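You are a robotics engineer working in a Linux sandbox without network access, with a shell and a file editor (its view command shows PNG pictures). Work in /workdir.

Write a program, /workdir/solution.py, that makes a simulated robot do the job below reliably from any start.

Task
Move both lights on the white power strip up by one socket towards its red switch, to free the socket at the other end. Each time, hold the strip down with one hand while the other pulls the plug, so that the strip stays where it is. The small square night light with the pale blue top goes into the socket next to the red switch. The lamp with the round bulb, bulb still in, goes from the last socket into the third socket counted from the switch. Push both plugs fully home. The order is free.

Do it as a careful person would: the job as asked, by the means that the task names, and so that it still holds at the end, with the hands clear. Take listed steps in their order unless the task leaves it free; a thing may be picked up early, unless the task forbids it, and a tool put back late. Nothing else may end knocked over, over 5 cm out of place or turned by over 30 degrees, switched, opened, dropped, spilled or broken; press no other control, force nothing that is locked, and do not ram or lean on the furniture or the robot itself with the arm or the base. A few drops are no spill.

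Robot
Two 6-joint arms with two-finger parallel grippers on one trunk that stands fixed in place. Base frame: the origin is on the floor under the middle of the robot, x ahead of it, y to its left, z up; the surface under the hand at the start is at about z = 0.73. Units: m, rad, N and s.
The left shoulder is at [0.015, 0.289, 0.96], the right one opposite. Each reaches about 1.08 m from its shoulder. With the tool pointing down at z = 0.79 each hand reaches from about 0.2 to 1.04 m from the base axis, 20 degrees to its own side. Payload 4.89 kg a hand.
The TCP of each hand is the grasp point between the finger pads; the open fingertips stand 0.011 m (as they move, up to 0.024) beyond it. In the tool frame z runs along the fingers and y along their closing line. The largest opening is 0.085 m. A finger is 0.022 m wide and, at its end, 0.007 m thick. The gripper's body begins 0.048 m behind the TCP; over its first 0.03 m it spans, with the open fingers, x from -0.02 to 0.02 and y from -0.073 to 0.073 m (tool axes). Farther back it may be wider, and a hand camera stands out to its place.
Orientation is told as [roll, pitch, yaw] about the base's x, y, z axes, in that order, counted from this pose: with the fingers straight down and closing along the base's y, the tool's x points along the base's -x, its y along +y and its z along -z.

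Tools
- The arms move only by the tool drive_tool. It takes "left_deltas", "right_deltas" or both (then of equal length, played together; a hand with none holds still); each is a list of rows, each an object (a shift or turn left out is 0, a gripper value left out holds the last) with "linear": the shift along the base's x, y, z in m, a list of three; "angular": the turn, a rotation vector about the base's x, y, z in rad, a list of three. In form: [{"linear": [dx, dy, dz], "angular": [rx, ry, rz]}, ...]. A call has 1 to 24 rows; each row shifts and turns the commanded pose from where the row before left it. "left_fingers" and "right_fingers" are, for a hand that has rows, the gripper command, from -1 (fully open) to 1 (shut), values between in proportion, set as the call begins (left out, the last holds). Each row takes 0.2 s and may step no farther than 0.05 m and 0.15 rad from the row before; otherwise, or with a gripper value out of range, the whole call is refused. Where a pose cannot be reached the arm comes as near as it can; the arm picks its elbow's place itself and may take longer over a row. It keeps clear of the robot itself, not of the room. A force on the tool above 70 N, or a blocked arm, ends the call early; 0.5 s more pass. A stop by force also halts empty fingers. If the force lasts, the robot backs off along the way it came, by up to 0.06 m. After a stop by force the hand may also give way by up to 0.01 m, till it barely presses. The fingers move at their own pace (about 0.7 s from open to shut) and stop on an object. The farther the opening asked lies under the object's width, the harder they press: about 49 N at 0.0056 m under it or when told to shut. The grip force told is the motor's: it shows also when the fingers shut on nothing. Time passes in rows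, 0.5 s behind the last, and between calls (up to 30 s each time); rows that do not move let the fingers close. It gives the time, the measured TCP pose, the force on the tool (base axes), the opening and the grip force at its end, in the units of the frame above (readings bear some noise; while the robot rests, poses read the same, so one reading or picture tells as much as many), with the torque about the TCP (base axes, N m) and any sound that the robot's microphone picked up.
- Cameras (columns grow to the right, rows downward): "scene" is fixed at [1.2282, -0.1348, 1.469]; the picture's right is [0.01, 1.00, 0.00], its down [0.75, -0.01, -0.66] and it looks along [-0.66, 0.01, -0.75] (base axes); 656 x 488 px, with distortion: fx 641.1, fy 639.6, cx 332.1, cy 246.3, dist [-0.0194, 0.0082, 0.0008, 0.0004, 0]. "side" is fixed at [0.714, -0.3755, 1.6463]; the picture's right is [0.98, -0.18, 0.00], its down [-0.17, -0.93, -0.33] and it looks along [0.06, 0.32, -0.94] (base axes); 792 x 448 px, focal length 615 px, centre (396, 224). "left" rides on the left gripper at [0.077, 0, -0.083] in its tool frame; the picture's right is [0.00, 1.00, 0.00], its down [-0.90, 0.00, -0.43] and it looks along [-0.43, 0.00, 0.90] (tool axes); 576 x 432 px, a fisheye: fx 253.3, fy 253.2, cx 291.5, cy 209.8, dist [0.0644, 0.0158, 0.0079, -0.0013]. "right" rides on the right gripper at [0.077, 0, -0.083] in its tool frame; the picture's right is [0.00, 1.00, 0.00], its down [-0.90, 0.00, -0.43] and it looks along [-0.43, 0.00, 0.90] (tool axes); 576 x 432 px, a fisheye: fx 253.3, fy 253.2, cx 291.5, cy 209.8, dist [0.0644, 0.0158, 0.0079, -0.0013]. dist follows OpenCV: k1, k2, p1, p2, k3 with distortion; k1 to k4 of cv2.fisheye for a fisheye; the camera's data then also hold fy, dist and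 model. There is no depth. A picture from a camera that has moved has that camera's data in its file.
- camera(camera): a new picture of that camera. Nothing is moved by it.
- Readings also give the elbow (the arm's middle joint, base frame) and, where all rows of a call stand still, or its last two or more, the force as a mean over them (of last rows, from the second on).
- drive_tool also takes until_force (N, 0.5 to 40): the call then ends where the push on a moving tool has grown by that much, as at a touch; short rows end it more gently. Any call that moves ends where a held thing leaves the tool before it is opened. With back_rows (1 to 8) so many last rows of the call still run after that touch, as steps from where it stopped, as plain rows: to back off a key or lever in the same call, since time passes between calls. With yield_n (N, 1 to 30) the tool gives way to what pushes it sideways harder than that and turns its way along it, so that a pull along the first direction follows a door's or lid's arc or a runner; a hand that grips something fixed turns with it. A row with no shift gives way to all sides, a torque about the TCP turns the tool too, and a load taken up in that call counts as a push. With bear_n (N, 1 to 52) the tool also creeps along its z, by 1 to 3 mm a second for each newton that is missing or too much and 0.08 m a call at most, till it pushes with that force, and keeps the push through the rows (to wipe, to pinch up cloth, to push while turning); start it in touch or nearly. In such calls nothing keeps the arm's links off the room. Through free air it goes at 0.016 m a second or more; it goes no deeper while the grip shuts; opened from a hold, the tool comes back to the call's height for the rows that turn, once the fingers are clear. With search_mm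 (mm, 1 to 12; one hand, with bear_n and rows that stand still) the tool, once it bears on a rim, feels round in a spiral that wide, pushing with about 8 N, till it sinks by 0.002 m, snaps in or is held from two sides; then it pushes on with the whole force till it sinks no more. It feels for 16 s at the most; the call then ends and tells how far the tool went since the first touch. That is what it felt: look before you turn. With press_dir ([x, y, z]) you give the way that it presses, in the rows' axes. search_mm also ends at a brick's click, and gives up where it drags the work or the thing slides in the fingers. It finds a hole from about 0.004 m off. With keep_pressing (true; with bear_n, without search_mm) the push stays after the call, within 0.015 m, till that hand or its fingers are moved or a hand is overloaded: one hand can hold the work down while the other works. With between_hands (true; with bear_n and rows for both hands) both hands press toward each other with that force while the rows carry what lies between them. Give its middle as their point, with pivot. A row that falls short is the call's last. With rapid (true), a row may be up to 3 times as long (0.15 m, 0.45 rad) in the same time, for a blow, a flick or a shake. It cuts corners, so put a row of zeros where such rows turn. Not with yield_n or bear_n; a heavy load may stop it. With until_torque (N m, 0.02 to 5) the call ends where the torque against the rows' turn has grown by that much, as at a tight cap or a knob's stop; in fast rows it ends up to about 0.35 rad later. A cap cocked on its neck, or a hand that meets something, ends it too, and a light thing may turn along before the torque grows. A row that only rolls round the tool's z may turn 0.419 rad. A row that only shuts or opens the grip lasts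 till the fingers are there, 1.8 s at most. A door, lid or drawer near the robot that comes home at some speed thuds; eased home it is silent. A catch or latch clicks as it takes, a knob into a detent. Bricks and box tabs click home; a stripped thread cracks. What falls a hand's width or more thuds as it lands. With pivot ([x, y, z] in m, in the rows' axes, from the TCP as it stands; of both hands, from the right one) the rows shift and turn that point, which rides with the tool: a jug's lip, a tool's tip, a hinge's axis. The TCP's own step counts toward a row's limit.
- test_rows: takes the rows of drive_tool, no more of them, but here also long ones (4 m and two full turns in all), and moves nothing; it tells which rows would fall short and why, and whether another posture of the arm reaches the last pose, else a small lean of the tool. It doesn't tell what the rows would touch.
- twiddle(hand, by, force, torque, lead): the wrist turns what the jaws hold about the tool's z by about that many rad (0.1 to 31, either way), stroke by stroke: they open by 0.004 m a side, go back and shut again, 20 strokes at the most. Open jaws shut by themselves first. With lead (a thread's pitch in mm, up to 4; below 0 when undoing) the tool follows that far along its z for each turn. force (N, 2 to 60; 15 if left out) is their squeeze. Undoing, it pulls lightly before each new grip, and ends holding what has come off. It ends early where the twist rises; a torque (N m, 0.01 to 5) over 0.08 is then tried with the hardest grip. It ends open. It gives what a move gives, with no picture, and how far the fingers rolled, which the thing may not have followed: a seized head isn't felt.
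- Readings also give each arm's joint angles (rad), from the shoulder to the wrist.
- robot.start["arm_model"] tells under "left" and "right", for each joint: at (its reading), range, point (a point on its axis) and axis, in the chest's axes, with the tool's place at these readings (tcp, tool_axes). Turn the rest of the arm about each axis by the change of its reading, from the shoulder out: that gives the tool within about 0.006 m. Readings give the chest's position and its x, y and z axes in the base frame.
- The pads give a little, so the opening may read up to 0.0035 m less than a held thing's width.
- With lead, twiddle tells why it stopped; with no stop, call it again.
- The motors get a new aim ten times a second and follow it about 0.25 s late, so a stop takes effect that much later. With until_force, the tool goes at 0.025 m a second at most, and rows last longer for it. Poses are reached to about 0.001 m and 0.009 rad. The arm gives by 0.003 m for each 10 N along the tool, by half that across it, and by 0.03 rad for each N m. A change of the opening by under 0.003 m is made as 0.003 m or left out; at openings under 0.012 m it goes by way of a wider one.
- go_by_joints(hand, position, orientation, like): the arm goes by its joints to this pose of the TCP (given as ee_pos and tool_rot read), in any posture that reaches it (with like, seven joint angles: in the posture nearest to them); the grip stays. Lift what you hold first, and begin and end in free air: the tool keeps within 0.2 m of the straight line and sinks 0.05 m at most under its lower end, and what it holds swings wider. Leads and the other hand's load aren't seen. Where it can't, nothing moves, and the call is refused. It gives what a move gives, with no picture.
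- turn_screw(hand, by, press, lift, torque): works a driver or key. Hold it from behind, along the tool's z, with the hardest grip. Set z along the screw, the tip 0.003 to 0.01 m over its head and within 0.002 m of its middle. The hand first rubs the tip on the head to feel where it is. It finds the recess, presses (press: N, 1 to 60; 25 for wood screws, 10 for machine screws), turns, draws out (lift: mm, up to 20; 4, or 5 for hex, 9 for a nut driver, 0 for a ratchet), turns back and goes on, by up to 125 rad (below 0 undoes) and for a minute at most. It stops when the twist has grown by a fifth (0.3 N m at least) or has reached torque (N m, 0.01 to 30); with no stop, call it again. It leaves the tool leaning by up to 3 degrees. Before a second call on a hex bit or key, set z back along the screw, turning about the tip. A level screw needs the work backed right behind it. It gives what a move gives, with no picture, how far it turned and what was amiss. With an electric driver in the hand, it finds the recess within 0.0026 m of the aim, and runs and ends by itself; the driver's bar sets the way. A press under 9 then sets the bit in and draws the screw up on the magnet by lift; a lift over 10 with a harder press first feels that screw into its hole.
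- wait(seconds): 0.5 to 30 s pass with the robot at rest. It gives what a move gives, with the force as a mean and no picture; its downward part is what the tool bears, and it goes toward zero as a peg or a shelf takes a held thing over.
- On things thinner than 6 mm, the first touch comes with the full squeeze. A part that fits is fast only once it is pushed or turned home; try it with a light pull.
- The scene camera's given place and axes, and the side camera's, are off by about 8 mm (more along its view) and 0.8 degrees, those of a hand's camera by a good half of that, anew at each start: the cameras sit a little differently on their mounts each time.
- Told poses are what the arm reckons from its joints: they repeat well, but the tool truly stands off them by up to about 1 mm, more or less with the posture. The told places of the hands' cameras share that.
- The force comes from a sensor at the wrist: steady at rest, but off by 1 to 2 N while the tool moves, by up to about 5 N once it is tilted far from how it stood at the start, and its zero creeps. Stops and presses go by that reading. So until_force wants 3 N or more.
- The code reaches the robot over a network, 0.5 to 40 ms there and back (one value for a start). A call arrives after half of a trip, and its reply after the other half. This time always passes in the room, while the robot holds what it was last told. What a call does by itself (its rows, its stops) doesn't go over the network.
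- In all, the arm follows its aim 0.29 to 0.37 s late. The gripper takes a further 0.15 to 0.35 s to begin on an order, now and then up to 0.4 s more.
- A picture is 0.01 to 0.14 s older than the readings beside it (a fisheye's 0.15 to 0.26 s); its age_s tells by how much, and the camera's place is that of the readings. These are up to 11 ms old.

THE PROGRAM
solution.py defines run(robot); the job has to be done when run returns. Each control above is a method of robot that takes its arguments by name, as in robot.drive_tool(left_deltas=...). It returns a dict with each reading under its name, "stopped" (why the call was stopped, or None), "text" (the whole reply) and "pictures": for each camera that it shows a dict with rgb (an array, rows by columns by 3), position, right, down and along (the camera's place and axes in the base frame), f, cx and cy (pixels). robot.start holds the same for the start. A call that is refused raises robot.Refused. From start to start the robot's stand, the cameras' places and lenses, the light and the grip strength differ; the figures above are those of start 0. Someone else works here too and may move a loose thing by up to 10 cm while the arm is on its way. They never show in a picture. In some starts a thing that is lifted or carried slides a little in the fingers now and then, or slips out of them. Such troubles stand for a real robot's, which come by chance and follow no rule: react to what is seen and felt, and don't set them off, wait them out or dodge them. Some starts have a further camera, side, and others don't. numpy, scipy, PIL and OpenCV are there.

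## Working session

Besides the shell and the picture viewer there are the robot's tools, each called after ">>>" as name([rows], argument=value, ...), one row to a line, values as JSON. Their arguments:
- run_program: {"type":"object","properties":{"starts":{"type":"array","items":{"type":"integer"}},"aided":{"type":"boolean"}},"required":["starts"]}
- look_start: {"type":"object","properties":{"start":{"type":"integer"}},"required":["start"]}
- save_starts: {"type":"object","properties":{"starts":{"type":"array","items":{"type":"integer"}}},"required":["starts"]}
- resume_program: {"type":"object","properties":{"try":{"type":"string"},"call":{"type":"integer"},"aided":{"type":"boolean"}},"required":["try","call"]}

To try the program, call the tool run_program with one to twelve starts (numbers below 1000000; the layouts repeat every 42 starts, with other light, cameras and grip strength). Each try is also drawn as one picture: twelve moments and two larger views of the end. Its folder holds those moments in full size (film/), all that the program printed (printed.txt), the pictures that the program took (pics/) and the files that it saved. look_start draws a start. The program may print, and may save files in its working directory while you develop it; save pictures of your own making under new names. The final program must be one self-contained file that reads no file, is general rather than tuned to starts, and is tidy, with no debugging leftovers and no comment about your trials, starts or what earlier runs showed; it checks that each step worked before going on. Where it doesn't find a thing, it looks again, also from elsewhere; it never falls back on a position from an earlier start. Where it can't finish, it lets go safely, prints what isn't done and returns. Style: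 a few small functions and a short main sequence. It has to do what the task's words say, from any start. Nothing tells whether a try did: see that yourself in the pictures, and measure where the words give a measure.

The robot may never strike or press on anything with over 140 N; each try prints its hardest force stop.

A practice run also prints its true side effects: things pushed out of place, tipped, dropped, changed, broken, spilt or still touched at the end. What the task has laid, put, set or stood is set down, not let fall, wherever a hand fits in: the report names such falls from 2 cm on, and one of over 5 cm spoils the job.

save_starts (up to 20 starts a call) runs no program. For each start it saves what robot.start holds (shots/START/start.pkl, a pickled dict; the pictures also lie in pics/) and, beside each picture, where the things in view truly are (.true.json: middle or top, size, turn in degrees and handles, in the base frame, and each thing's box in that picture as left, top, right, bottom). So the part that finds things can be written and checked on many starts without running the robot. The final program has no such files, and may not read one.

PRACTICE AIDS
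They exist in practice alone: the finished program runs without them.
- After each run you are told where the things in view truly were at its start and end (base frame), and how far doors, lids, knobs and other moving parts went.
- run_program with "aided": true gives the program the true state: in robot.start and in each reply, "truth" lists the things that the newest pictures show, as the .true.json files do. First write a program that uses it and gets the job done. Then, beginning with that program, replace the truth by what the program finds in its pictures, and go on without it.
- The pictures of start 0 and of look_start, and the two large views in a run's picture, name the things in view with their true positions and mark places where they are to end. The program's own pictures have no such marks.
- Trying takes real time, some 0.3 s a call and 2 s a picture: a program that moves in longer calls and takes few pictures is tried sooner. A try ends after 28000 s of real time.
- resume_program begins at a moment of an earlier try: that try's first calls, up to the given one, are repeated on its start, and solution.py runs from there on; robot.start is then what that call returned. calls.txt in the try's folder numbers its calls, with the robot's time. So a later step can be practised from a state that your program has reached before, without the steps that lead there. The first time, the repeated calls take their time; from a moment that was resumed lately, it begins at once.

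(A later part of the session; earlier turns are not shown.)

>>> run_program(starts=[137,138,139,140,141,142,143,144,145,146,147,148])

```text
start 137: the program ran to its end; ended at 176 s after 155 calls; force stops 0; side effects: none; picture: runs/021_start137/film.png
truly, at the start (base frame, m): power strip middle [0.825, -0.13, 0.75], turned -90.0 degrees; plug-in night light middle [0.825, -0.13, 0.77], turned -90.0 degrees; plug-in lamp holder middle [0.825, -0.232, 0.783], turned -90.0 degrees; steel nail middle [0.408, -0.013, 0.835], turned -97.0 degrees; frosted plastic glass middle [0.548, 0.041, 0.763], turned -70.0 degrees; steel nail middle [0.403, -0.057, 0.835], turned -97.0 degrees; measuring tape hook middle [0.561, -0.019, 0.747], slid to -0.0 (shut 0.0, open 0.045); plastic spoon middle [0.367, 0.204, 0.785], turned -149.0 degrees; tape measure middle [0.601, -0.028, 0.747], turned -143.0 degrees; steel nail middle [0.395, -0.103, 0.835], turned -97.0 degrees; tape lock slider middle [0.569, -0.047, 0.747], slid to 0.0 (shut 0.0, open 0.007); large plastic mug middle [0.351, 0.211, 0.773], turned 120.0 degrees; yellow tape marker middle [0.61, -0.509, 0.73], turned -128.0 degrees; white tape marker middle [0.585, -0.529, 0.73], turned -152.0 degrees; yellow tape marker middle [0.688, -0.335, 0.73], turned -173.0 degrees; steel nail middle [0.391, -0.15, 0.835], turned -97.0 degrees
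truly, at the end (base frame, m): power strip middle [0.824, -0.131, 0.75], turned -91.0 degrees; plug-in night light middle [0.825, -0.08, 0.77], turned -90.0 degrees; plug-in lamp holder middle [0.824, -0.181, 0.783], turned -90.0 degrees; led light bulb middle [0.824, -0.181, 0.857], turned -90.0 degrees; power strip switch middle [0.826, -0.034, 0.772], turned to 12.0 degrees (shut -12.0, open 12.0); fourth strip socket middle [0.823, -0.233, 0.733], slid to 0.0001 (shut 0.0, open 0.0); blue tape marker middle [0.758, -0.244, 0.73], turned -134.0 degrees; crumpled tissue middle [0.943, 0.105, 0.747], its own corners [[0.918, 0.05, 0.752], [0.909, 0.044, 0.759], [1.008, 0.075, 0.739], [1.004, 0.074, 0.734]], 28% lying open; plastic bowl middle [0.794, 0.226, 0.761], turned -90.0 degrees; deep plastic plate middle [0.962, 0.115, 0.746], turned -90.0 degrees; white tape marker middle [0.774, -0.325, 0.73], turned -104.0 degrees; yellow tape marker middle [0.897, -0.195, 0.73], turned -114.0 degrees; white tape marker middle [0.692, -0.309, 0.73], turned -99.0 degrees; yellow tape marker middle [0.688, -0.335, 0.73], turned -173.0 degrees; wrist strap middle [0.643, -0.1, 0.736]; green tape marker middle [0.802, -0.367, 0.73], turned -172.0 degrees
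truly, parts that move: measuring tape hook slides from 0 (shut) to 45 (open) mm: -0 at the start, -0 to -0 on the way, -0 at the end; tape lock slider slides from 0 (shut) to 7 (open) mm: 0 at the start, 0 to 0 on the way, 0 at the end; power strip switch turns from -12 (shut) to 12 (open) degrees: 12 at the start, 12 to 12 on the way, 12 at the end; second strip socket slides from 0 (shut) to 0 (open) mm: 0.1 at the start, 0.1 to 0.1 on the way, 0.1 at the end; first strip socket slides from 0 (shut) to 0 (open) mm: 0 at the start, 0 to 0 on the way, -0 at the end; fourth strip socket slides from 0 (shut) to 0 (open) mm: 0.1 at the start, 0.1 to 0.1 on the way, 0.1 at the end
The night light is in socket 1 and is on.
The lamp is in socket 3 and is on.

start 138: the program ran to its end; ended at 176 s after 162 calls; force stops 0; side effects: none; picture: runs/021_start138/film.png
truly, at the start (base frame, m): power strip middle [0.875, -0.13, 0.75], turned -90.0 degrees; plug-in night light middle [0.875, -0.13, 0.77], turned -90.0 degrees; plug-in lamp holder middle [0.875, -0.232, 0.783], turned -90.0 degrees; steel nail middle [0.458, -0.013, 0.835], turned -97.0 degrees; steel nail middle [0.453, -0.057, 0.835], turned -97.0 degrees; frosted plastic glass middle [0.598, 0.041, 0.763], turned -70.0 degrees; steel nail middle [0.445, -0.103, 0.835], turned -97.0 degrees; measuring tape hook middle [0.611, -0.019, 0.747], slid to -0.0 (shut 0.0, open 0.045); tape measure middle [0.651, -0.028, 0.747], turned -143.0 degrees; tape lock slider middle [0.619, -0.047, 0.747], slid to 0.0 (shut 0.0, open 0.007); plastic spoon middle [0.417, 0.204, 0.785], turned -149.0 degrees; yellow tape marker middle [0.66, -0.509, 0.73], turned -128.0 degrees; steel nail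 middle [0.441, -0.15, 0.835], turned -97.0 degrees; white tape marker middle [0.635, -0.529, 0.73], turned -152.0 degrees; polystyrene foam block middle [0.45, -0.102, 0.776], turned -97.0 degrees; steel nail middle [0.435, -0.197, 0.835], turned -97.0 degrees
truly, at the end (base frame, m): power strip middle [0.876, -0.131, 0.75], turned -92.0 degrees; plug-in night light middle [0.878, -0.08, 0.77], turned -92.0 degrees; plug-in lamp holder middle [0.874, -0.182, 0.783], turned -92.0 degrees; led light bulb middle [0.874, -0.182, 0.857], turned -92.0 degrees; power strip switch middle [0.88, -0.034, 0.772], turned to 12.0 degrees (shut -12.0, open 12.0); blue tape marker middle [0.808, -0.244, 0.73], turned -134.0 degrees; fourth strip socket middle [0.872, -0.233, 0.733], slid to 0.0001 (shut 0.0, open 0.0); crumpled tissue middle [0.993, 0.105, 0.747], its own corners [[0.968, 0.05, 0.752], [0.959, 0.044, 0.759], [1.058, 0.075, 0.739], [1.054, 0.074, 0.734]], 28% lying open; plastic bowl middle [0.844, 0.226, 0.761], turned -90.0 degrees; deep plastic plate middle [1.012, 0.115, 0.746], turned -90.0 degrees; white tape marker middle [0.824, -0.325, 0.73], turned -104.0 degrees; yellow tape marker middle [0.947, -0.195, 0.73], turned -114.0 degrees; white tape marker middle [0.742, -0.309, 0.73], turned -99.0 degrees; yellow tape marker middle [0.738, -0.335, 0.73], turned -173.0 degrees; wrist strap middle [0.693, -0.1, 0.736]; yellow tape marker middle [0.659, -0.222, 0.73], turned -101.0 degrees
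truly, parts that move: measuring tape hook slides from 0 (shut) to 45 (open) mm: -0 at the start, -0 to -0 on the way, -0 at the end; tape lock slider slides from 0 (shut) to 7 (open) mm: 0 at the start, 0 to 0 on the way, 0 at the end; power strip switch turns from -12 (shut) to 12 (open) degrees: 12 at the start, 12 to 12 on the way, 12 at the end; third strip socket slides from 0 (shut) to 0 (open) mm: 0 at the start, 0 to 0 on the way, 0 at the end; second strip socket slides from 0 (shut) to 0 (open) mm: 0.1 at the start, 0.1 to 0.1 on the way, 0.1 at the end; first strip socket slides from 0 (shut) to 0 (open) mm: 0 at the start, 0 to 0 on the way, 0 at the end; fourth strip socket slides from 0 (shut) to 0 (open) mm: 0.1 at the start, 0.1 to 0.1 on the way, 0.1 at the end
The night light is in socket 1 and is on.
The lamp is in socket 3 and is on.

start 139: the program ran to its end; ended at 188 s after 156 calls; force stops 0; side effects: none; picture: runs/021_start139/film.png
truly, at the start (base frame, m): power strip middle [0.825, -0.18, 0.75], turned -90.0 degrees; plug-in night light middle [0.825, -0.18, 0.77], turned -90.0 degrees; plug-in lamp holder middle [0.825, -0.282, 0.783], turned -90.0 degrees; frosted plastic glass middle [0.548, -0.009, 0.763], turned -70.0 degrees; steel nail middle [0.408, -0.063, 0.835], turned -97.0 degrees; plastic spoon middle [0.367, 0.154, 0.785], turned -149.0 degrees; measuring tape hook middle [0.561, -0.069, 0.747], slid to -0.0 (shut 0.0, open 0.045); steel nail middle [0.403, -0.107, 0.835], turned -97.0 degrees; steel nail middle [0.385, -0.247, 0.835], turned -97.0 degrees; large plastic mug middle [0.351, 0.161, 0.773], turned 120.0 degrees; tape measure middle [0.601, -0.078, 0.747], turned -143.0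 degrees; tape lock slider middle [0.569, -0.097, 0.747], slid to 0.0 (shut 0.0, open 0.007); yellow tape marker middle [0.688, -0.385, 0.73], turned -173.0 degrees; white tape marker middle [0.692, -0.359, 0.73], turned -99.0 degrees; yellow tape marker middle [0.609, -0.272, 0.73], turned -101.0 degrees; steel nail middle [0.391, -0.2, 0.835], turned -97.0 degrees
truly, at the end (base frame, m): power strip middle [0.826, -0.18, 0.75], turned -91.0 degrees; plug-in night light middle [0.827, -0.129, 0.77], turned -91.0 degrees; plug-in lamp holder middle [0.825, -0.232, 0.783], turned -91.0 degrees; led light bulb middle [0.825, -0.232, 0.857], turned -91.0 degrees; power strip switch middle [0.828, -0.084, 0.772], turned to 12.0 degrees (shut -12.0, open 12.0); fourth strip socket middle [0.824, -0.282, 0.733], slid to 0.0001 (shut 0.0, open 0.0); blue tape marker middle [0.758, -0.294, 0.73], turned -134.0 degrees; crumpled tissue middle [0.943, 0.055, 0.747], its own corners [[0.918, 0.0, 0.752], [0.909, -0.006, 0.759], [1.008, 0.025, 0.739], [1.004, 0.024, 0.734]], 28% lying open; plastic bowl middle [0.794, 0.176, 0.761], turned -90.0 degrees; deep plastic plate middle [0.962, 0.065, 0.746], turned -90.0 degrees; white tape marker middle [0.774, -0.375, 0.73], turned -104.0 degrees; yellow tape marker middle [0.897, -0.245, 0.73], turned -114.0 degrees; white tape marker middle [0.692, -0.359, 0.73], turned -99.0 degrees; yellow tape marker middle [0.688, -0.385, 0.73], turned -173.0 degrees; wrist strap middle [0.643, -0.15, 0.736]; green tape marker middle [0.802, -0.417, 0.73], turned -172.0 degrees
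truly, parts that move: measuring tape hook slides from 0 (shut) to 45 (open) mm: -0 at the start, -0 to -0 on the way, -0 at the end; tape lock slider slides from 0 (shut) to 7 (open) mm: 0 at the start, 0 to 0 on the way, 0 at the end; power strip switch turns from -12 (shut) to 12 (open) degrees: 12 at the start, 12 to 12 on the way, 12 at the end; second strip socket slides from 0 (shut) to 0 (open) mm: 0 at the start, 0 to 0 on the way, 0 at the end; first strip socket slides from 0 (shut) to 0 (open) mm: 0 at the start, 0 to 0.1 on the way, 0.1 at the end; fourth strip socket slides from 0 (shut) to 0 (open) mm: 0.1 at the start, 0.1 to 0.1 on the way, 0.1 at the end
The night light is in socket 1 and is on.
The lamp is in socket 3 and is on.

start 140: the program ran to its end; ended at 189 s after 158 calls; force stops 0; side effects: none; picture: runs/021_start140/film.png
truly, at the start (base frame, m): power strip middle [0.825, -0.13, 0.75], turned -90.0 degrees; plug-in night light middle [0.825, -0.13, 0.77], turned -90.0 degrees; plug-in lamp holder middle [0.825, -0.232, 0.783], turned -90.0 degrees; frosted plastic glass middle [0.548, 0.041, 0.763], turned -70.0 degrees; steel nail middle [0.408, -0.013, 0.835], turned -97.0 degrees; steel nail middle [0.403, -0.057, 0.835], turned -97.0 degrees; measuring tape hook middle [0.561, -0.019, 0.747], slid to -0.0 (shut 0.0, open 0.045); tape measure middle [0.601, -0.028, 0.747], turned -143.0 degrees; tape lock slider middle [0.569, -0.047, 0.747], slid to 0.0 (shut 0.0, open 0.007); plastic spoon middle [0.367, 0.204, 0.785], turned -149.0 degrees; steel nail middle [0.395, -0.103, 0.835], turned -97.0 degrees; large plastic mug middle [0.351, 0.211, 0.773], turned 120.0 degrees; steel nail middle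 [0.385, -0.197, 0.835], turned -97.0 degrees; polystyrene foam block middle [0.4, -0.102, 0.776], turned -97.0 degrees; steel nail middle [0.391, -0.15, 0.835], turned -97.0 degrees; wrist strap middle [0.643, -0.1, 0.736]
truly, at the end (base frame, m): power strip middle [0.823, -0.13, 0.75], turned -91.0 degrees; plug-in night light middle [0.824, -0.08, 0.77], turned -91.0 degrees; plug-in lamp holder middle [0.822, -0.182, 0.783], turned -91.0 degrees; led light bulb middle [0.822, -0.181, 0.857], turned -91.0 degrees; power strip switch middle [0.825, -0.034, 0.772], turned to 12.0 degrees (shut -12.0, open 12.0); blue tape marker middle [0.758, -0.244, 0.73], turned -134.0 degrees; fourth strip socket middle [0.821, -0.232, 0.733], slid to 0.0 (shut 0.0, open 0.0); crumpled tissue middle [0.943, 0.105, 0.747], its own corners [[0.918, 0.05, 0.752], [0.909, 0.044, 0.759], [1.008, 0.075, 0.739], [1.004, 0.074, 0.734]], 28% lying open; plastic bowl middle [0.794, 0.226, 0.761], turned -90.0 degrees; deep plastic plate middle [0.962, 0.115, 0.746], turned -90.0 degrees; white tape marker middle [0.774, -0.325, 0.73], turned -104.0 degrees; yellow tape marker middle [0.897, -0.195, 0.73], turned -114.0 degrees; white tape marker middle [0.692, -0.309, 0.73], turned -99.0 degrees; wrist strap middle [0.643, -0.1, 0.736]; yellow tape marker middle [0.688, -0.335, 0.73], turned -173.0 degrees; yellow tape marker middle [0.609, -0.222, 0.73], turned -101.0 degrees
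truly, parts that move: measuring tape hook slides from 0 (shut) to 45 (open) mm: -0 at the start, -0 to -0 on the way, -0 at the end; tape lock slider slides from 0 (shut) to 7 (open) mm: 0 at the start, 0 to 0 on the way, 0 at the end; power strip switch turns from -12 (shut) to 12 (open) degrees: 12 at the start, 12 to 12 on the way, 12 at the end; second strip socket slides from 0 (shut) to 0 (open) mm: 0.2 at the start, 0.2 to 0.2 on the way, 0.2 at the end; first strip socket slides from 0 (shut) to 0 (open) mm: 0 at the start, 0 to 0.1 on the way, 0.1 at the end; fourth strip socket slides from 0 (shut) to 0 (open) mm: 0 at the start, 0 to 0 on the way, 0 at the end
The night light is in socket 1 and is on.
The lamp is in socket 3 and is on.

start 141: the program ran to its end; ended at 181 s after 161 calls; force stops 0; side effects: none; picture: runs/021_start141/film.png
truly, at the start (base frame, m): power strip middle [0.875, -0.13, 0.75], turned -90.0 degrees; plug-in night light middle [0.875, -0.13, 0.77], turned -90.0 degrees; plug-in lamp holder middle [0.875, -0.232, 0.783], turned -90.0 degrees; steel nail middle [0.435, -0.197, 0.835], turned -97.0 degrees; steel nail middle [0.441, -0.15, 0.835], turned -97.0 degrees; frosted plastic glass middle [0.598, 0.041, 0.763], turned -70.0 degrees; steel nail middle [0.458, -0.013, 0.835], turned -97.0 degrees; plastic spoon middle [0.417, 0.204, 0.785], turned -149.0 degrees; steel nail middle [0.445, -0.103, 0.835], turned -97.0 degrees; measuring tape hook middle [0.611, -0.019, 0.747], slid to -0.0 (shut 0.0, open 0.045); large plastic mug middle [0.401, 0.211, 0.773], turned 120.0 degrees; steel nail middle [0.453, -0.057, 0.835], turned -97.0 degrees; tape measure middle [0.651, -0.028, 0.747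], turned -143.0 degrees; plastic bowl middle [0.844, 0.226, 0.761], turned -90.0 degrees; frosted plastic glass middle [0.7, 0.39, 0.763], turned 100.0 degrees; tape lock slider middle [0.619, -0.047, 0.747], slid to 0.0 (shut 0.0, open 0.007)
truly, at the end (base frame, m): power strip middle [0.875, -0.132, 0.75], turned -91.0 degrees; plug-in night light middle [0.876, -0.081, 0.77], turned -90.0 degrees; plug-in lamp holder middle [0.875, -0.183, 0.783], turned -90.0 degrees; led light bulb middle [0.875, -0.183, 0.857], turned -90.0 degrees; power strip switch middle [0.876, -0.035, 0.772], turned to 12.0 degrees (shut -12.0, open 12.0); blue tape marker middle [0.808, -0.244, 0.73], turned -134.0 degrees; fourth strip socket middle [0.874, -0.234, 0.733], slid to 0.0 (shut 0.0, open 0.0); crumpled tissue middle [0.993, 0.105, 0.747], its own corners [[0.968, 0.05, 0.752], [0.959, 0.044, 0.759], [1.058, 0.075, 0.739], [1.054, 0.074, 0.734]], 28% lying open; plastic bowl middle [0.844, 0.226, 0.761], turned -90.0 degrees; deep plastic plate middle [1.012, 0.115, 0.746], turned -90.0 degrees; white tape marker middle [0.824, -0.325, 0.73], turned -104.0 degrees; yellow tape marker middle [0.947, -0.195, 0.73], turned -114.0 degrees; white tape marker middle [0.742, -0.309, 0.73], turned -99.0 degrees; yellow tape marker middle [0.738, -0.335, 0.73], turned -173.0 degrees; wrist strap middle [0.693, -0.1, 0.736]; green tape marker middle [0.852, -0.367, 0.73], turned -172.0 degrees
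truly, parts that move: measuring tape hook slides from 0 (shut) to 45 (open) mm: -0 at the start, -0 to -0 on the way, -0 at the end; tape lock slider slides from 0 (shut) to 7 (open) mm: 0 at the start, 0 to 0 on the way, 0 at the end; power strip switch turns from -12 (shut) to 12 (open) degrees: 12 at the start, 12 to 12 on the way, 12 at the end; first strip socket slides from 0 (shut) to 0 (open) mm: 0 at the start, 0 to 0 on the way, 0 at the end; second strip socket slides from 0 (shut) to 0 (open) mm: 0 at the start, 0 to 0 on the way, 0 at the end; fourth strip socket slides from 0 (shut) to 0 (open) mm: 0 at the start, 0 to 0 on the way, 0 at the end
The night light is in socket 1 and is on.
The lamp is in socket 3 and is on.

start 142: the program ran to its end; ended at 175 s after 153 calls; force stops 0; side effects: none; picture: runs/021_start142/film.png
truly, at the start (base frame, m): power strip middle [0.825, -0.18, 0.75], turned -90.0 degrees; plug-in night light middle [0.825, -0.18, 0.77], turned -90.0 degrees; plug-in lamp holder middle [0.825, -0.282, 0.783], turned -90.0 degrees; led light bulb middle [0.825, -0.282, 0.857], turned -90.0 degrees; yellow tape marker middle [0.688, -0.385, 0.73], turned -173.0 degrees; white tape marker middle [0.692, -0.359, 0.73], turned -99.0 degrees; white tape marker middle [0.774, -0.375, 0.73], turned -104.0 degrees; steel nail middle [0.408, -0.063, 0.835], turned -97.0 degrees; frosted plastic glass middle [0.548, -0.009, 0.763], turned -70.0 degrees; green tape marker middle [0.75, -0.499, 0.73], turned -92.0 degrees; green tape marker middle [0.802, -0.417, 0.73], turned -172.0 degrees; blue tape marker middle [0.758, -0.294, 0.73], turned -134.0 degrees; yellow tape marker middle [0.808, -0.516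, 0.73], turned -135.0 degrees; steel nail middle [0.403, -0.107, 0.835], turned -97.0 degrees; yellow tape marker middle [0.61, -0.559, 0.73], turned -128.0 degrees; plastic spoon middle [0.367, 0.154, 0.785], turned -149.0 degrees
truly, at the end (base frame, m): power strip middle [0.825, -0.18, 0.75], turned -91.0 degrees; plug-in night light middle [0.826, -0.129, 0.77], turned -91.0 degrees; plug-in lamp holder middle [0.823, -0.23, 0.783], turned -91.0 degrees; led light bulb middle [0.823, -0.229, 0.857], turned -91.0 degrees; power strip switch middle [0.827, -0.083, 0.772], turned to 12.0 degrees (shut -12.0, open 12.0); fourth strip socket middle [0.823, -0.282, 0.733], slid to 0.0002 (shut 0.0, open 0.0); blue tape marker middle [0.758, -0.294, 0.73], turned -134.0 degrees; crumpled tissue middle [0.943, 0.055, 0.747], its own corners [[0.918, 0.0, 0.752], [0.909, -0.006, 0.759], [1.008, 0.025, 0.739], [1.004, 0.024, 0.734]], 28% lying open; plastic bowl middle [0.794, 0.176, 0.761], turned -90.0 degrees; deep plastic plate middle [0.962, 0.065, 0.746], turned -90.0 degrees; white tape marker middle [0.774, -0.375, 0.73], turned -104.0 degrees; yellow tape marker middle [0.897, -0.245, 0.73], turned -114.0 degrees; white tape marker middle [0.692, -0.359, 0.73], turned -99.0 degrees; wrist strap middle [0.643, -0.15, 0.736]; yellow tape marker middle [0.688, -0.385, 0.73], turned -173.0 degrees; yellow tape marker middle [0.609, -0.272, 0.73], turned -101.0 degrees
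truly, parts that move: measuring tape hook slides from 0 (shut) to 45 (open) mm: -0 at the start, -0 to -0 on the way, -0 at the end; power strip switch turns from -12 (shut) to 12 (open) degrees: 12 at the start, 12 to 12 on the way, 12 at the end; tape lock slider slides from 0 (shut) to 7 (open) mm: 0 at the start, 0 to 0 on the way, 0 at the end; second strip socket slides from 0 (shut) to 0 (open) mm: 0.2 at the start, 0.2 to 0.2 on the way, 0.2 at the end; first strip socket slides from 0 (shut) to 0 (open) mm: 0 at the start, 0 to 0.1 on the way, 0.1 at the end; fourth strip socket slides from 0 (shut) to 0 (open) mm: 0.2 at the start, 0.2 to 0.2 on the way, 0.2 at the end
The night light is in socket 1 and is on.
The lamp is in socket 3 and is on.

start 143: the program ran to its end; ended at 178 s after 154 calls; force stops 0; side effects: none; picture: runs/021_start143/film.png
truly, at the start (base frame, m): power strip middle [0.825, -0.13, 0.75], turned -90.0 degrees; plug-in night light middle [0.825, -0.13, 0.77], turned -90.0 degrees; plug-in lamp holder middle [0.825, -0.232, 0.783], turned -90.0 degrees; third strip socket middle [0.825, -0.181, 0.733], slid to 0.0 (shut 0.0, open 0.0); frosted plastic glass middle [0.548, 0.041, 0.763], turned -70.0 degrees; steel nail middle [0.385, -0.197, 0.835], turned -97.0 degrees; tape measure middle [0.601, -0.028, 0.747], turned -143.0 degrees; measuring tape hook middle [0.561, -0.019, 0.747], slid to -0.0 (shut 0.0, open 0.045); tape lock slider middle [0.569, -0.047, 0.747], slid to 0.0 (shut 0.0, open 0.007); steel nail middle [0.391, -0.15, 0.835], turned -97.0 degrees; steel nail middle [0.408, -0.013, 0.835], turned -97.0 degrees; power strip switch middle [0.825, -0.033, 0.772], turned to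 12.0 degrees (shut -12.0, open 12.0); plastic bowl middle [0.794, 0.226, 0.761], turned -90.0 degrees; steel nail middle [0.403, -0.057, 0.835], turned -97.0 degrees; steel nail middle [0.395, -0.103, 0.835], turned -97.0 degrees; wrist strap middle [0.643, -0.1, 0.736]
truly, at the end (base frame, m): power strip middle [0.825, -0.131, 0.75], turned -91.0 degrees; plug-in night light middle [0.826, -0.08, 0.77], turned -91.0 degrees; plug-in lamp holder middle [0.824, -0.181, 0.783], turned -91.0 degrees; led light bulb middle [0.824, -0.181, 0.857], turned -91.0 degrees; power strip switch middle [0.827, -0.034, 0.772], turned to 12.0 degrees (shut -12.0, open 12.0); blue tape marker middle [0.758, -0.244, 0.73], turned -134.0 degrees; fourth strip socket middle [0.823, -0.233, 0.733], slid to 0.0 (shut 0.0, open 0.0); crumpled tissue middle [0.943, 0.105, 0.747], its own corners [[0.918, 0.05, 0.752], [0.909, 0.044, 0.759], [1.008, 0.075, 0.739], [1.004, 0.074, 0.734]], 28% lying open; plastic bowl middle [0.794, 0.226, 0.761], turned -90.0 degrees; second strip socket middle [0.825, -0.131, 0.733], slid to 0.0 (shut 0.0, open 0.0); deep plastic plate middle [0.962, 0.115, 0.746], turned -90.0 degrees; white tape marker middle [0.774, -0.325, 0.73], turned -104.0 degrees; yellow tape marker middle [0.897, -0.195, 0.73], turned -114.0 degrees; white tape marker middle [0.692, -0.309, 0.73], turned -99.0 degrees; wrist strap middle [0.643, -0.1, 0.736]; yellow tape marker middle [0.688, -0.335, 0.73], turned -173.0 degrees
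truly, parts that move: third strip socket slides from 0 (shut) to 0 (open) mm: 0 at the start, 0 to 0.1 on the way, 0.1 at the end; measuring tape hook slides from 0 (shut) to 45 (open) mm: -0 at the start, -0 to -0 on the way, -0 at the end; tape lock slider slides from 0 (shut) to 7 (open) mm: 0 at the start, 0 to 0 on the way, 0 at the end; power strip switch turns from -12 (shut) to 12 (open) degrees: 12 at the start, 12 to 12 on the way, 12 at the end; second strip socket slides from 0 (shut) to 0 (open) mm: 0 at the start, 0 to 0 on the way, 0 at the end; first strip socket slides from 0 (shut) to 0 (open) mm: 0 at the start, 0 to 0 on the way, -0 at the end; fourth strip socket slides from 0 (shut) to 0 (open) mm: 0 at the start, 0 to 0 on the way, 0 at the end
The night light is in socket 1 and is on.
The lamp is in socket 3 and is on.

start 144: the program ran to its end; ended at 184 s after 165 calls; force stops 0; side effects: none; picture: runs/021_start144/film.png
truly, at the start (base frame, m): power strip middle [0.875, -0.13, 0.75], turned -90.0 degrees; plug-in night light middle [0.875, -0.13, 0.77], turned -90.0 degrees; plug-in lamp holder middle [0.875, -0.232, 0.783], turned -90.0 degrees; steel nail middle [0.435, -0.197, 0.835], turned -97.0 degrees; steel nail middle [0.441, -0.15, 0.835], turned -97.0 degrees; plastic spoon middle [0.417, 0.204, 0.785], turned -149.0 degrees; frosted plastic glass middle [0.598, 0.041, 0.763], turned -70.0 degrees; steel nail middle [0.458, -0.014, 0.835], turned -97.0 degrees; steel nail middle [0.445, -0.103, 0.835], turned -97.0 degrees; large plastic mug middle [0.401, 0.21, 0.773], turned 120.0 degrees; yellow tape marker middle [0.659, -0.223, 0.73], turned -101.0 degrees; steel nail middle [0.453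, -0.058, 0.835], turned -97.0 degrees; frosted plastic glass middle [0.7, 0.39, 0.763], turned 100.0 degrees; measuring tape hook middle [0.611, -0.019, 0.747], slid to -0.0 (shut 0.0, open 0.045); led light bulb middle [0.875, -0.232, 0.857], turned -90.0 degrees; tape measure middle [0.651, -0.029, 0.747], turned -143.0 degrees
truly, at the end (base frame, m): power strip middle [0.877, -0.13, 0.75], turned -91.0 degrees; plug-in night light middle [0.878, -0.079, 0.77], turned -91.0 degrees; plug-in lamp holder middle [0.875, -0.182, 0.784], turned -90.0 degrees; led light bulb middle [0.874, -0.183, 0.857], turned -90.0 degrees; power strip switch middle [0.879, -0.033, 0.772], turned to 12.0 degrees (shut -12.0, open 12.0); blue tape marker middle [0.808, -0.244, 0.73], turned -134.0 degrees; fourth strip socket middle [0.875, -0.232, 0.733], slid to 0.0 (shut 0.0, open 0.0); crumpled tissue middle [0.993, 0.105, 0.747], its own corners [[0.968, 0.05, 0.752], [0.959, 0.044, 0.759], [1.058, 0.075, 0.739], [1.054, 0.074, 0.734]], 28% lying open; plastic bowl middle [0.844, 0.226, 0.761], turned -90.0 degrees; deep plastic plate middle [1.012, 0.115, 0.746], turned -90.0 degrees; white tape marker middle [0.824, -0.325, 0.73], turned -104.0 degrees; yellow tape marker middle [0.947, -0.196, 0.73], turned -114.0 degrees; white tape marker middle [0.742, -0.309, 0.73], turned -99.0 degrees; yellow tape marker middle [0.738, -0.335, 0.73], turned -173.0 degrees; wrist strap middle [0.693, -0.1, 0.736]; green tape marker middle [0.852, -0.367, 0.73], turned -172.0 degrees
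truly, parts that move: measuring tape hook slides from 0 (shut) to 45 (open) mm: -0 at the start, -0 to -0 on the way, -0 at the end; power strip switch turns from -12 (shut) to 12 (open) degrees: 12 at the start, 12 to 12 on the way, 12 at the end; tape lock slider slides from 0 (shut) to 7 (open) mm: 0 at the start, 0 to 0 on the way, 0 at the end; second strip socket slides from 0 (shut) to 0 (open) mm: 0.2 at the start, 0.2 to 0.2 on the way, 0.2 at the end; third strip socket slides from 0 (shut) to 0 (open) mm: 0 at the start, 0 to 0.2 on the way, 0.2 at the end; first strip socket slides from 0 (shut) to 0 (open) mm: 0 at the start, 0 to 0 on the way, 0 at the end; fourth strip socket slides from 0 (shut) to 0 (open) mm: 0 at the start, 0 to 0 on the way, 0 at the end
The night light is in socket 1 and is on.
The lamp is in socket 3 and is on.

start 145: the program ran to its end; ended at 172 s after 152 calls; force stops 0; side effects: none; picture: runs/021_start145/film.png
truly, at the start (base frame, m): power strip middle [0.825, -0.18, 0.75], turned -90.0 degrees; plug-in night light middle [0.825, -0.18, 0.77], turned -90.0 degrees; plug-in lamp holder middle [0.825, -0.282, 0.783], turned -90.0 degrees; frosted plastic glass middle [0.548, -0.009, 0.763], turned -70.0 degrees; steel nail middle [0.408, -0.064, 0.835], turned -97.0 degrees; plastic spoon middle [0.367, 0.154, 0.785], turned -149.0 degrees; steel nail middle [0.385, -0.247, 0.835], turned -97.0 degrees; steel nail middle [0.391, -0.2, 0.835], turned -97.0 degrees; large plastic mug middle [0.351, 0.16, 0.773], turned 120.0 degrees; steel nail middle [0.403, -0.108, 0.835], turned -97.0 degrees; measuring tape hook middle [0.561, -0.069, 0.747], slid to -0.0 (shut 0.0, open 0.045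); tape measure middle [0.601, -0.079, 0.747], turned -143.0 degrees; steel nail middle [0.395, -0.153, 0.835], turned -97.0 degrees; tape lock slider middle [0.569, -0.098, 0.747], slid to 0.0 (shut 0.0, open 0.007); yellow tape marker middle [0.609, -0.273, 0.73], turned -101.0 degrees; led light bulb middle [0.825, -0.282, 0.857], turned -90.0 degrees
truly, at the end (base frame, m): power strip middle [0.824, -0.179, 0.75], turned -91.0 degrees; plug-in night light middle [0.825, -0.127, 0.77], turned -91.0 degrees; plug-in lamp holder middle [0.823, -0.228, 0.783], turned -91.0 degrees; led light bulb middle [0.823, -0.227, 0.857], turned -91.0 degrees; power strip switch middle [0.826, -0.082, 0.772], turned to 12.0 degrees (shut -12.0, open 12.0); fourth strip socket middle [0.821, -0.281, 0.733], slid to 0.0001 (shut 0.0, open 0.0); blue tape marker middle [0.758, -0.294, 0.73], turned -134.0 degrees; crumpled tissue middle [0.943, 0.055, 0.747], its own corners [[0.918, 0.0, 0.752], [0.909, -0.006, 0.759], [1.008, 0.025, 0.739], [1.004, 0.024, 0.734]], 28% lying open; plastic bowl middle [0.794, 0.176, 0.761], turned -90.0 degrees; deep plastic plate middle [0.962, 0.065, 0.746], turned -90.0 degrees; white tape marker middle [0.774, -0.375, 0.73], turned -104.0 degrees; yellow tape marker middle [0.897, -0.246, 0.73], turned -114.0 degrees; white tape marker middle [0.692, -0.359, 0.73], turned -99.0 degrees; wrist strap middle [0.643, -0.15, 0.736]; yellow tape marker middle [0.688, -0.385, 0.73], turned -173.0 degrees; yellow tape marker middle [0.609, -0.273, 0.73], turned -101.0 degrees
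truly, parts that move: measuring tape hook slides from 0 (shut) to 45 (open) mm: -0 at the start, -0 to -0 on the way, -0 at the end; tape lock slider slides from 0 (shut) to 7 (open) mm: 0 at the start, 0 to 0 on the way, 0 at the end; power strip switch turns from -12 (shut) to 12 (open) degrees: 12 at the start, 12 to 12 on the way, 12 at the end; second strip socket slides from 0 (shut) to 0 (open) mm: 0 at the start, 0 to 0 on the way, 0 at the end; first strip socket slides from 0 (shut) to 0 (open) mm: 0 at the start, 0 to 0.1 on the way, 0.1 at the end; fourth strip socket slides from 0 (shut) to 0 (open) mm: 0.1 at the start, 0.1 to 0.1 on the way, 0.1 at the end
The night light is in socket 1 and is on.
The lamp is in socket 3 and is on.

start 146: the program ran to its end; ended at 177 s after 159 calls; force stops 0; side effects: none; picture: runs/021_start146/film.png
truly, at the start (base frame, m): power strip middle [0.825, -0.13, 0.75], turned -90.0 degrees; plug-in night light middle [0.825, -0.13, 0.77], turned -90.0 degrees; first strip socket middle [0.825, -0.079, 0.733], slid to 0.0 (shut 0.0, open 0.0); plug-in lamp holder middle [0.825, -0.232, 0.783], turned -90.0 degrees; third strip socket middle [0.825, -0.181, 0.733], slid to 0.0 (shut 0.0, open 0.0); steel nail middle [0.408, -0.014, 0.835], turned -97.0 degrees; frosted plastic glass middle [0.548, 0.041, 0.763], turned -70.0 degrees; led light bulb middle [0.825, -0.232, 0.857], turned -90.0 degrees; steel nail middle [0.403, -0.058, 0.835], turned -97.0 degrees; plastic spoon middle [0.367, 0.204, 0.785], turned -149.0 degrees; measuring tape hook middle [0.561, -0.019, 0.747], slid to -0.0 (shut 0.0, open 0.045); tape measure middle [0.601, -0.029, 0.747], turned -143.0 degrees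; tape lock slider middle [0.569, -0.048, 0.747], slid to 0.0 (shut 0.0, open 0.007); large plastic mug middle [0.351, 0.21, 0.773], turned 120.0 degrees; yellow tape marker middle [0.688, -0.335, 0.73], turned -173.0 degrees; steel nail middle [0.395, -0.103, 0.835], turned -97.0 degrees
truly, at the end (base frame, m): power strip middle [0.825, -0.131, 0.75], turned -92.0 degrees; plug-in night light middle [0.827, -0.079, 0.77], turned -91.0 degrees; plug-in lamp holder middle [0.823, -0.181, 0.783], turned -91.0 degrees; led light bulb middle [0.821, -0.181, 0.857], turned -91.0 degrees; power strip switch middle [0.828, -0.034, 0.772], turned to 12.0 degrees (shut -12.0, open 12.0); blue tape marker middle [0.758, -0.244, 0.73], turned -134.0 degrees; fourth strip socket middle [0.822, -0.233, 0.733], slid to 0.0002 (shut 0.0, open 0.0); crumpled tissue middle [0.943, 0.105, 0.747], its own corners [[0.918, 0.05, 0.752], [0.909, 0.044, 0.759], [1.008, 0.075, 0.739], [1.004, 0.074, 0.734]], 28% lying open; plastic bowl middle [0.794, 0.226, 0.761], turned -90.0 degrees; deep plastic plate middle [0.962, 0.115, 0.746], turned -90.0 degrees; white tape marker middle [0.774, -0.325, 0.73], turned -104.0 degrees; yellow tape marker middle [0.897, -0.196, 0.73], turned -114.0 degrees; white tape marker middle [0.692, -0.309, 0.73], turned -99.0 degrees; yellow tape marker middle [0.688, -0.335, 0.73], turned -173.0 degrees; wrist strap middle [0.643, -0.1, 0.736]; yellow tape marker middle [0.609, -0.223, 0.73], turned -101.0 degrees
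truly, parts that move: first strip socket slides from 0 (shut) to 0 (open) mm: 0 at the start, 0 to 0.1 on the way, 0.1 at the end; third strip socket slides from 0 (shut) to 0 (open) mm: 0 at the start, 0 to 0 on the way, 0 at the end; measuring tape hook slides from 0 (shut) to 45 (open) mm: -0 at the start, -0 to -0 on the way, -0 at the end; tape lock slider slides from 0 (shut) to 7 (open) mm: 0 at the start, 0 to 0 on the way, 0 at the end; power strip switch turns from -12 (shut) to 12 (open) degrees: 12 at the start, 12 to 12 on the way, 12 at the end; second strip socket slides from 0 (shut) to 0 (open) mm: 0 at the start, 0 to 0 on the way, 0 at the end; fourth strip socket slides from 0 (shut) to 0 (open) mm: 0.2 at the start, 0.2 to 0.2 on the way, 0.2 at the end
The night light is in socket 1 and is on.
The lamp is in socket 3 and is on.

start 147: the program ran to its end; ended at 191 s after 163 calls; force stops 0; side effects: none; picture: runs/021_start147/film.png
truly, at the start (base frame, m): power strip middle [0.875, -0.13, 0.75], turned -90.0 degrees; plug-in night light middle [0.875, -0.13, 0.77], turned -90.0 degrees; plug-in lamp holder middle [0.875, -0.232, 0.783], turned -90.0 degrees; steel nail middle [0.435, -0.197, 0.835], turned -97.0 degrees; steel nail middle [0.458, -0.013, 0.835], turned -97.0 degrees; yellow tape marker middle [0.738, -0.335, 0.73], turned -173.0 degrees; yellow tape marker middle [0.659, -0.222, 0.73], turned -101.0 degrees; white tape marker middle [0.742, -0.309, 0.73], turned -99.0 degrees; steel nail middle [0.441, -0.15, 0.835], turned -97.0 degrees; yellow tape marker middle [0.66, -0.509, 0.73], turned -128.0 degrees; steel nail middle [0.453, -0.057, 0.835], turned -97.0 degrees; white tape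 marker middle [0.635, -0.529, 0.73], turned -152.0 degrees; plastic spoon middle [0.417, 0.204, 0.785], turned -149.0 degrees; frosted plastic glass middle [0.598, 0.041, 0.763], turned -70.0 degrees; led light bulb middle [0.875, -0.232, 0.857], turned -90.0 degrees; steel nail middle [0.445, -0.103, 0.835], turned -97.0 degrees
truly, at the end (base frame, m): power strip middle [0.878, -0.131, 0.75], turned -90.0 degrees; plug-in night light middle [0.878, -0.08, 0.77], turned -90.0 degrees; plug-in lamp holder middle [0.878, -0.182, 0.783], turned -90.0 degrees; led light bulb middle [0.878, -0.182, 0.857], turned -90.0 degrees; power strip switch middle [0.878, -0.035, 0.772], turned to 12.0 degrees (shut -12.0, open 12.0); blue tape marker middle [0.808, -0.244, 0.73], turned -134.0 degrees; fourth strip socket middle [0.878, -0.234, 0.733], slid to 0.0001 (shut 0.0, open 0.0); crumpled tissue middle [0.993, 0.105, 0.747], its own corners [[0.968, 0.05, 0.752], [0.959, 0.044, 0.759], [1.058, 0.075, 0.739], [1.054, 0.074, 0.734]], 28% lying open; plastic bowl middle [0.844, 0.226, 0.761], turned -90.0 degrees; deep plastic plate middle [1.012, 0.115, 0.746], turned -90.0 degrees; white tape marker middle [0.824, -0.325, 0.73], turned -104.0 degrees; yellow tape marker middle [0.947, -0.195, 0.73], turned -114.0 degrees; white tape marker middle [0.742, -0.309, 0.73], turned -99.0 degrees; yellow tape marker middle [0.738, -0.335, 0.73], turned -173.0 degrees; wrist strap middle [0.693, -0.1, 0.736]; green tape marker middle [0.852, -0.367, 0.73], turned -172.0 degrees
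truly, parts that move: power strip switch turns from -12 (shut) to 12 (open) degrees: 12 at the start, 12 to 12 on the way, 12 at the end; tape lock slider slides from 0 (shut) to 7 (open) mm: 0 at the start, 0 to 0 on the way, 0 at the end; measuring tape hook slides from 0 (shut) to 45 (open) mm: -0 at the start, -0 to -0 on the way, -0 at the end; second strip socket slides from 0 (shut) to 0 (open) mm: 0 at the start, 0 to 0 on the way, 0 at the end; first strip socket slides from 0 (shut) to 0 (open) mm: 0 at the start, 0 to 0.1 on the way, 0.1 at the end; fourth strip socket slides from 0 (shut) to 0 (open) mm: 0.1 at the start, 0.1 to 0.1 on the way, 0.1 at the end
The night light is in socket 1 and is on.
The lamp is in socket 3 and is on.

start 148: the program ran to its end; ended at 163 s after 147 calls; force stops 0; side effects: none; picture: runs/021_start148/film.png
truly, at the start (base frame, m): power strip middle [0.825, -0.18, 0.75], turned -90.0 degrees; plug-in night light middle [0.825, -0.18, 0.77], turned -90.0 degrees; plug-in lamp holder middle [0.825, -0.282, 0.783], turned -90.0 degrees; frosted plastic glass middle [0.548, -0.009, 0.763], turned -70.0 degrees; tape measure middle [0.601, -0.078, 0.747], turned -143.0 degrees; measuring tape hook middle [0.561, -0.069, 0.747], slid to -0.0 (shut 0.0, open 0.045); yellow tape marker middle [0.688, -0.385, 0.73], turned -173.0 degrees; yellow tape marker middle [0.61, -0.559, 0.73], turned -128.0 degrees; tape lock slider middle [0.569, -0.097, 0.747], slid to 0.0 (shut 0.0, open 0.007); white tape marker middle [0.692, -0.359, 0.73], turned -99.0 degrees; white tape marker middle [0.585, -0.579, 0.73], turned -152.0 degrees; plastic bowl middle [0.794, 0.176, 0.761], turned -90.0 degrees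; steel nail middle [0.408, -0.063, 0.835], turned -97.0 degrees; steel nail middle [0.385, -0.247, 0.835], turned -97.0 degrees; yellow tape marker middle [0.609, -0.272, 0.73], turned -101.0 degrees; power strip switch middle [0.825, -0.083, 0.772], turned to 12.0 degrees (shut -12.0, open 12.0)
truly, at the end (base frame, m): power strip middle [0.825, -0.18, 0.75], turned -91.0 degrees; plug-in night light middle [0.826, -0.13, 0.77], turned -91.0 degrees; plug-in lamp holder middle [0.824, -0.231, 0.783], turned -91.0 degrees; led light bulb middle [0.824, -0.231, 0.857], turned -91.0 degrees; power strip switch middle [0.827, -0.084, 0.772], turned to 12.0 degrees (shut -12.0, open 12.0); blue tape marker middle [0.758, -0.294, 0.73], turned -134.0 degrees; fourth strip socket middle [0.823, -0.282, 0.733], slid to 0.0 (shut 0.0, open 0.0); crumpled tissue middle [0.943, 0.055, 0.747], its own corners [[0.918, 0.0, 0.752], [0.909, -0.006, 0.759], [1.008, 0.025, 0.739], [1.004, 0.024, 0.734]], 28% lying open; plastic bowl middle [0.794, 0.176, 0.761], turned -90.0 degrees; deep plastic plate middle [0.962, 0.065, 0.746], turned -90.0 degrees; white tape marker middle [0.774, -0.375, 0.73], turned -104.0 degrees; yellow tape marker middle [0.897, -0.245, 0.73], turned -114.0 degrees; white tape marker middle [0.692, -0.359, 0.73], turned -99.0 degrees; yellow tape marker middle [0.688, -0.385, 0.73], turned -173.0 degrees; wrist strap middle [0.643, -0.15, 0.736]; yellow tape marker middle [0.609, -0.272, 0.73], turned -101.0 degrees
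truly, parts that move: measuring tape hook slides from 0 (shut) to 45 (open) mm: -0 at the start, -0 to -0 on the way, -0 at the end; tape lock slider slides from 0 (shut) to 7 (open) mm: 0 at the start, 0 to 0 on the way, 0 at the end; power strip switch turns from -12 (shut) to 12 (open) degrees: 12 at the start, 12 to 12 on the way, 12 at the end; second strip socket slides from 0 (shut) to 0 (open) mm: 0 at the start, 0 to 0 on the way, 0 at the end; first strip socket slides from 0 (shut) to 0 (open) mm: 0 at the start, 0 to 0.1 on the way, 0.1 at the end; fourth strip socket slides from 0 (shut) to 0 (open) mm: 0 at the start, 0 to 0 on the way, 0 at the end
The night light is in socket 1 and is on.
The lamp is in socket 3 and is on.
```

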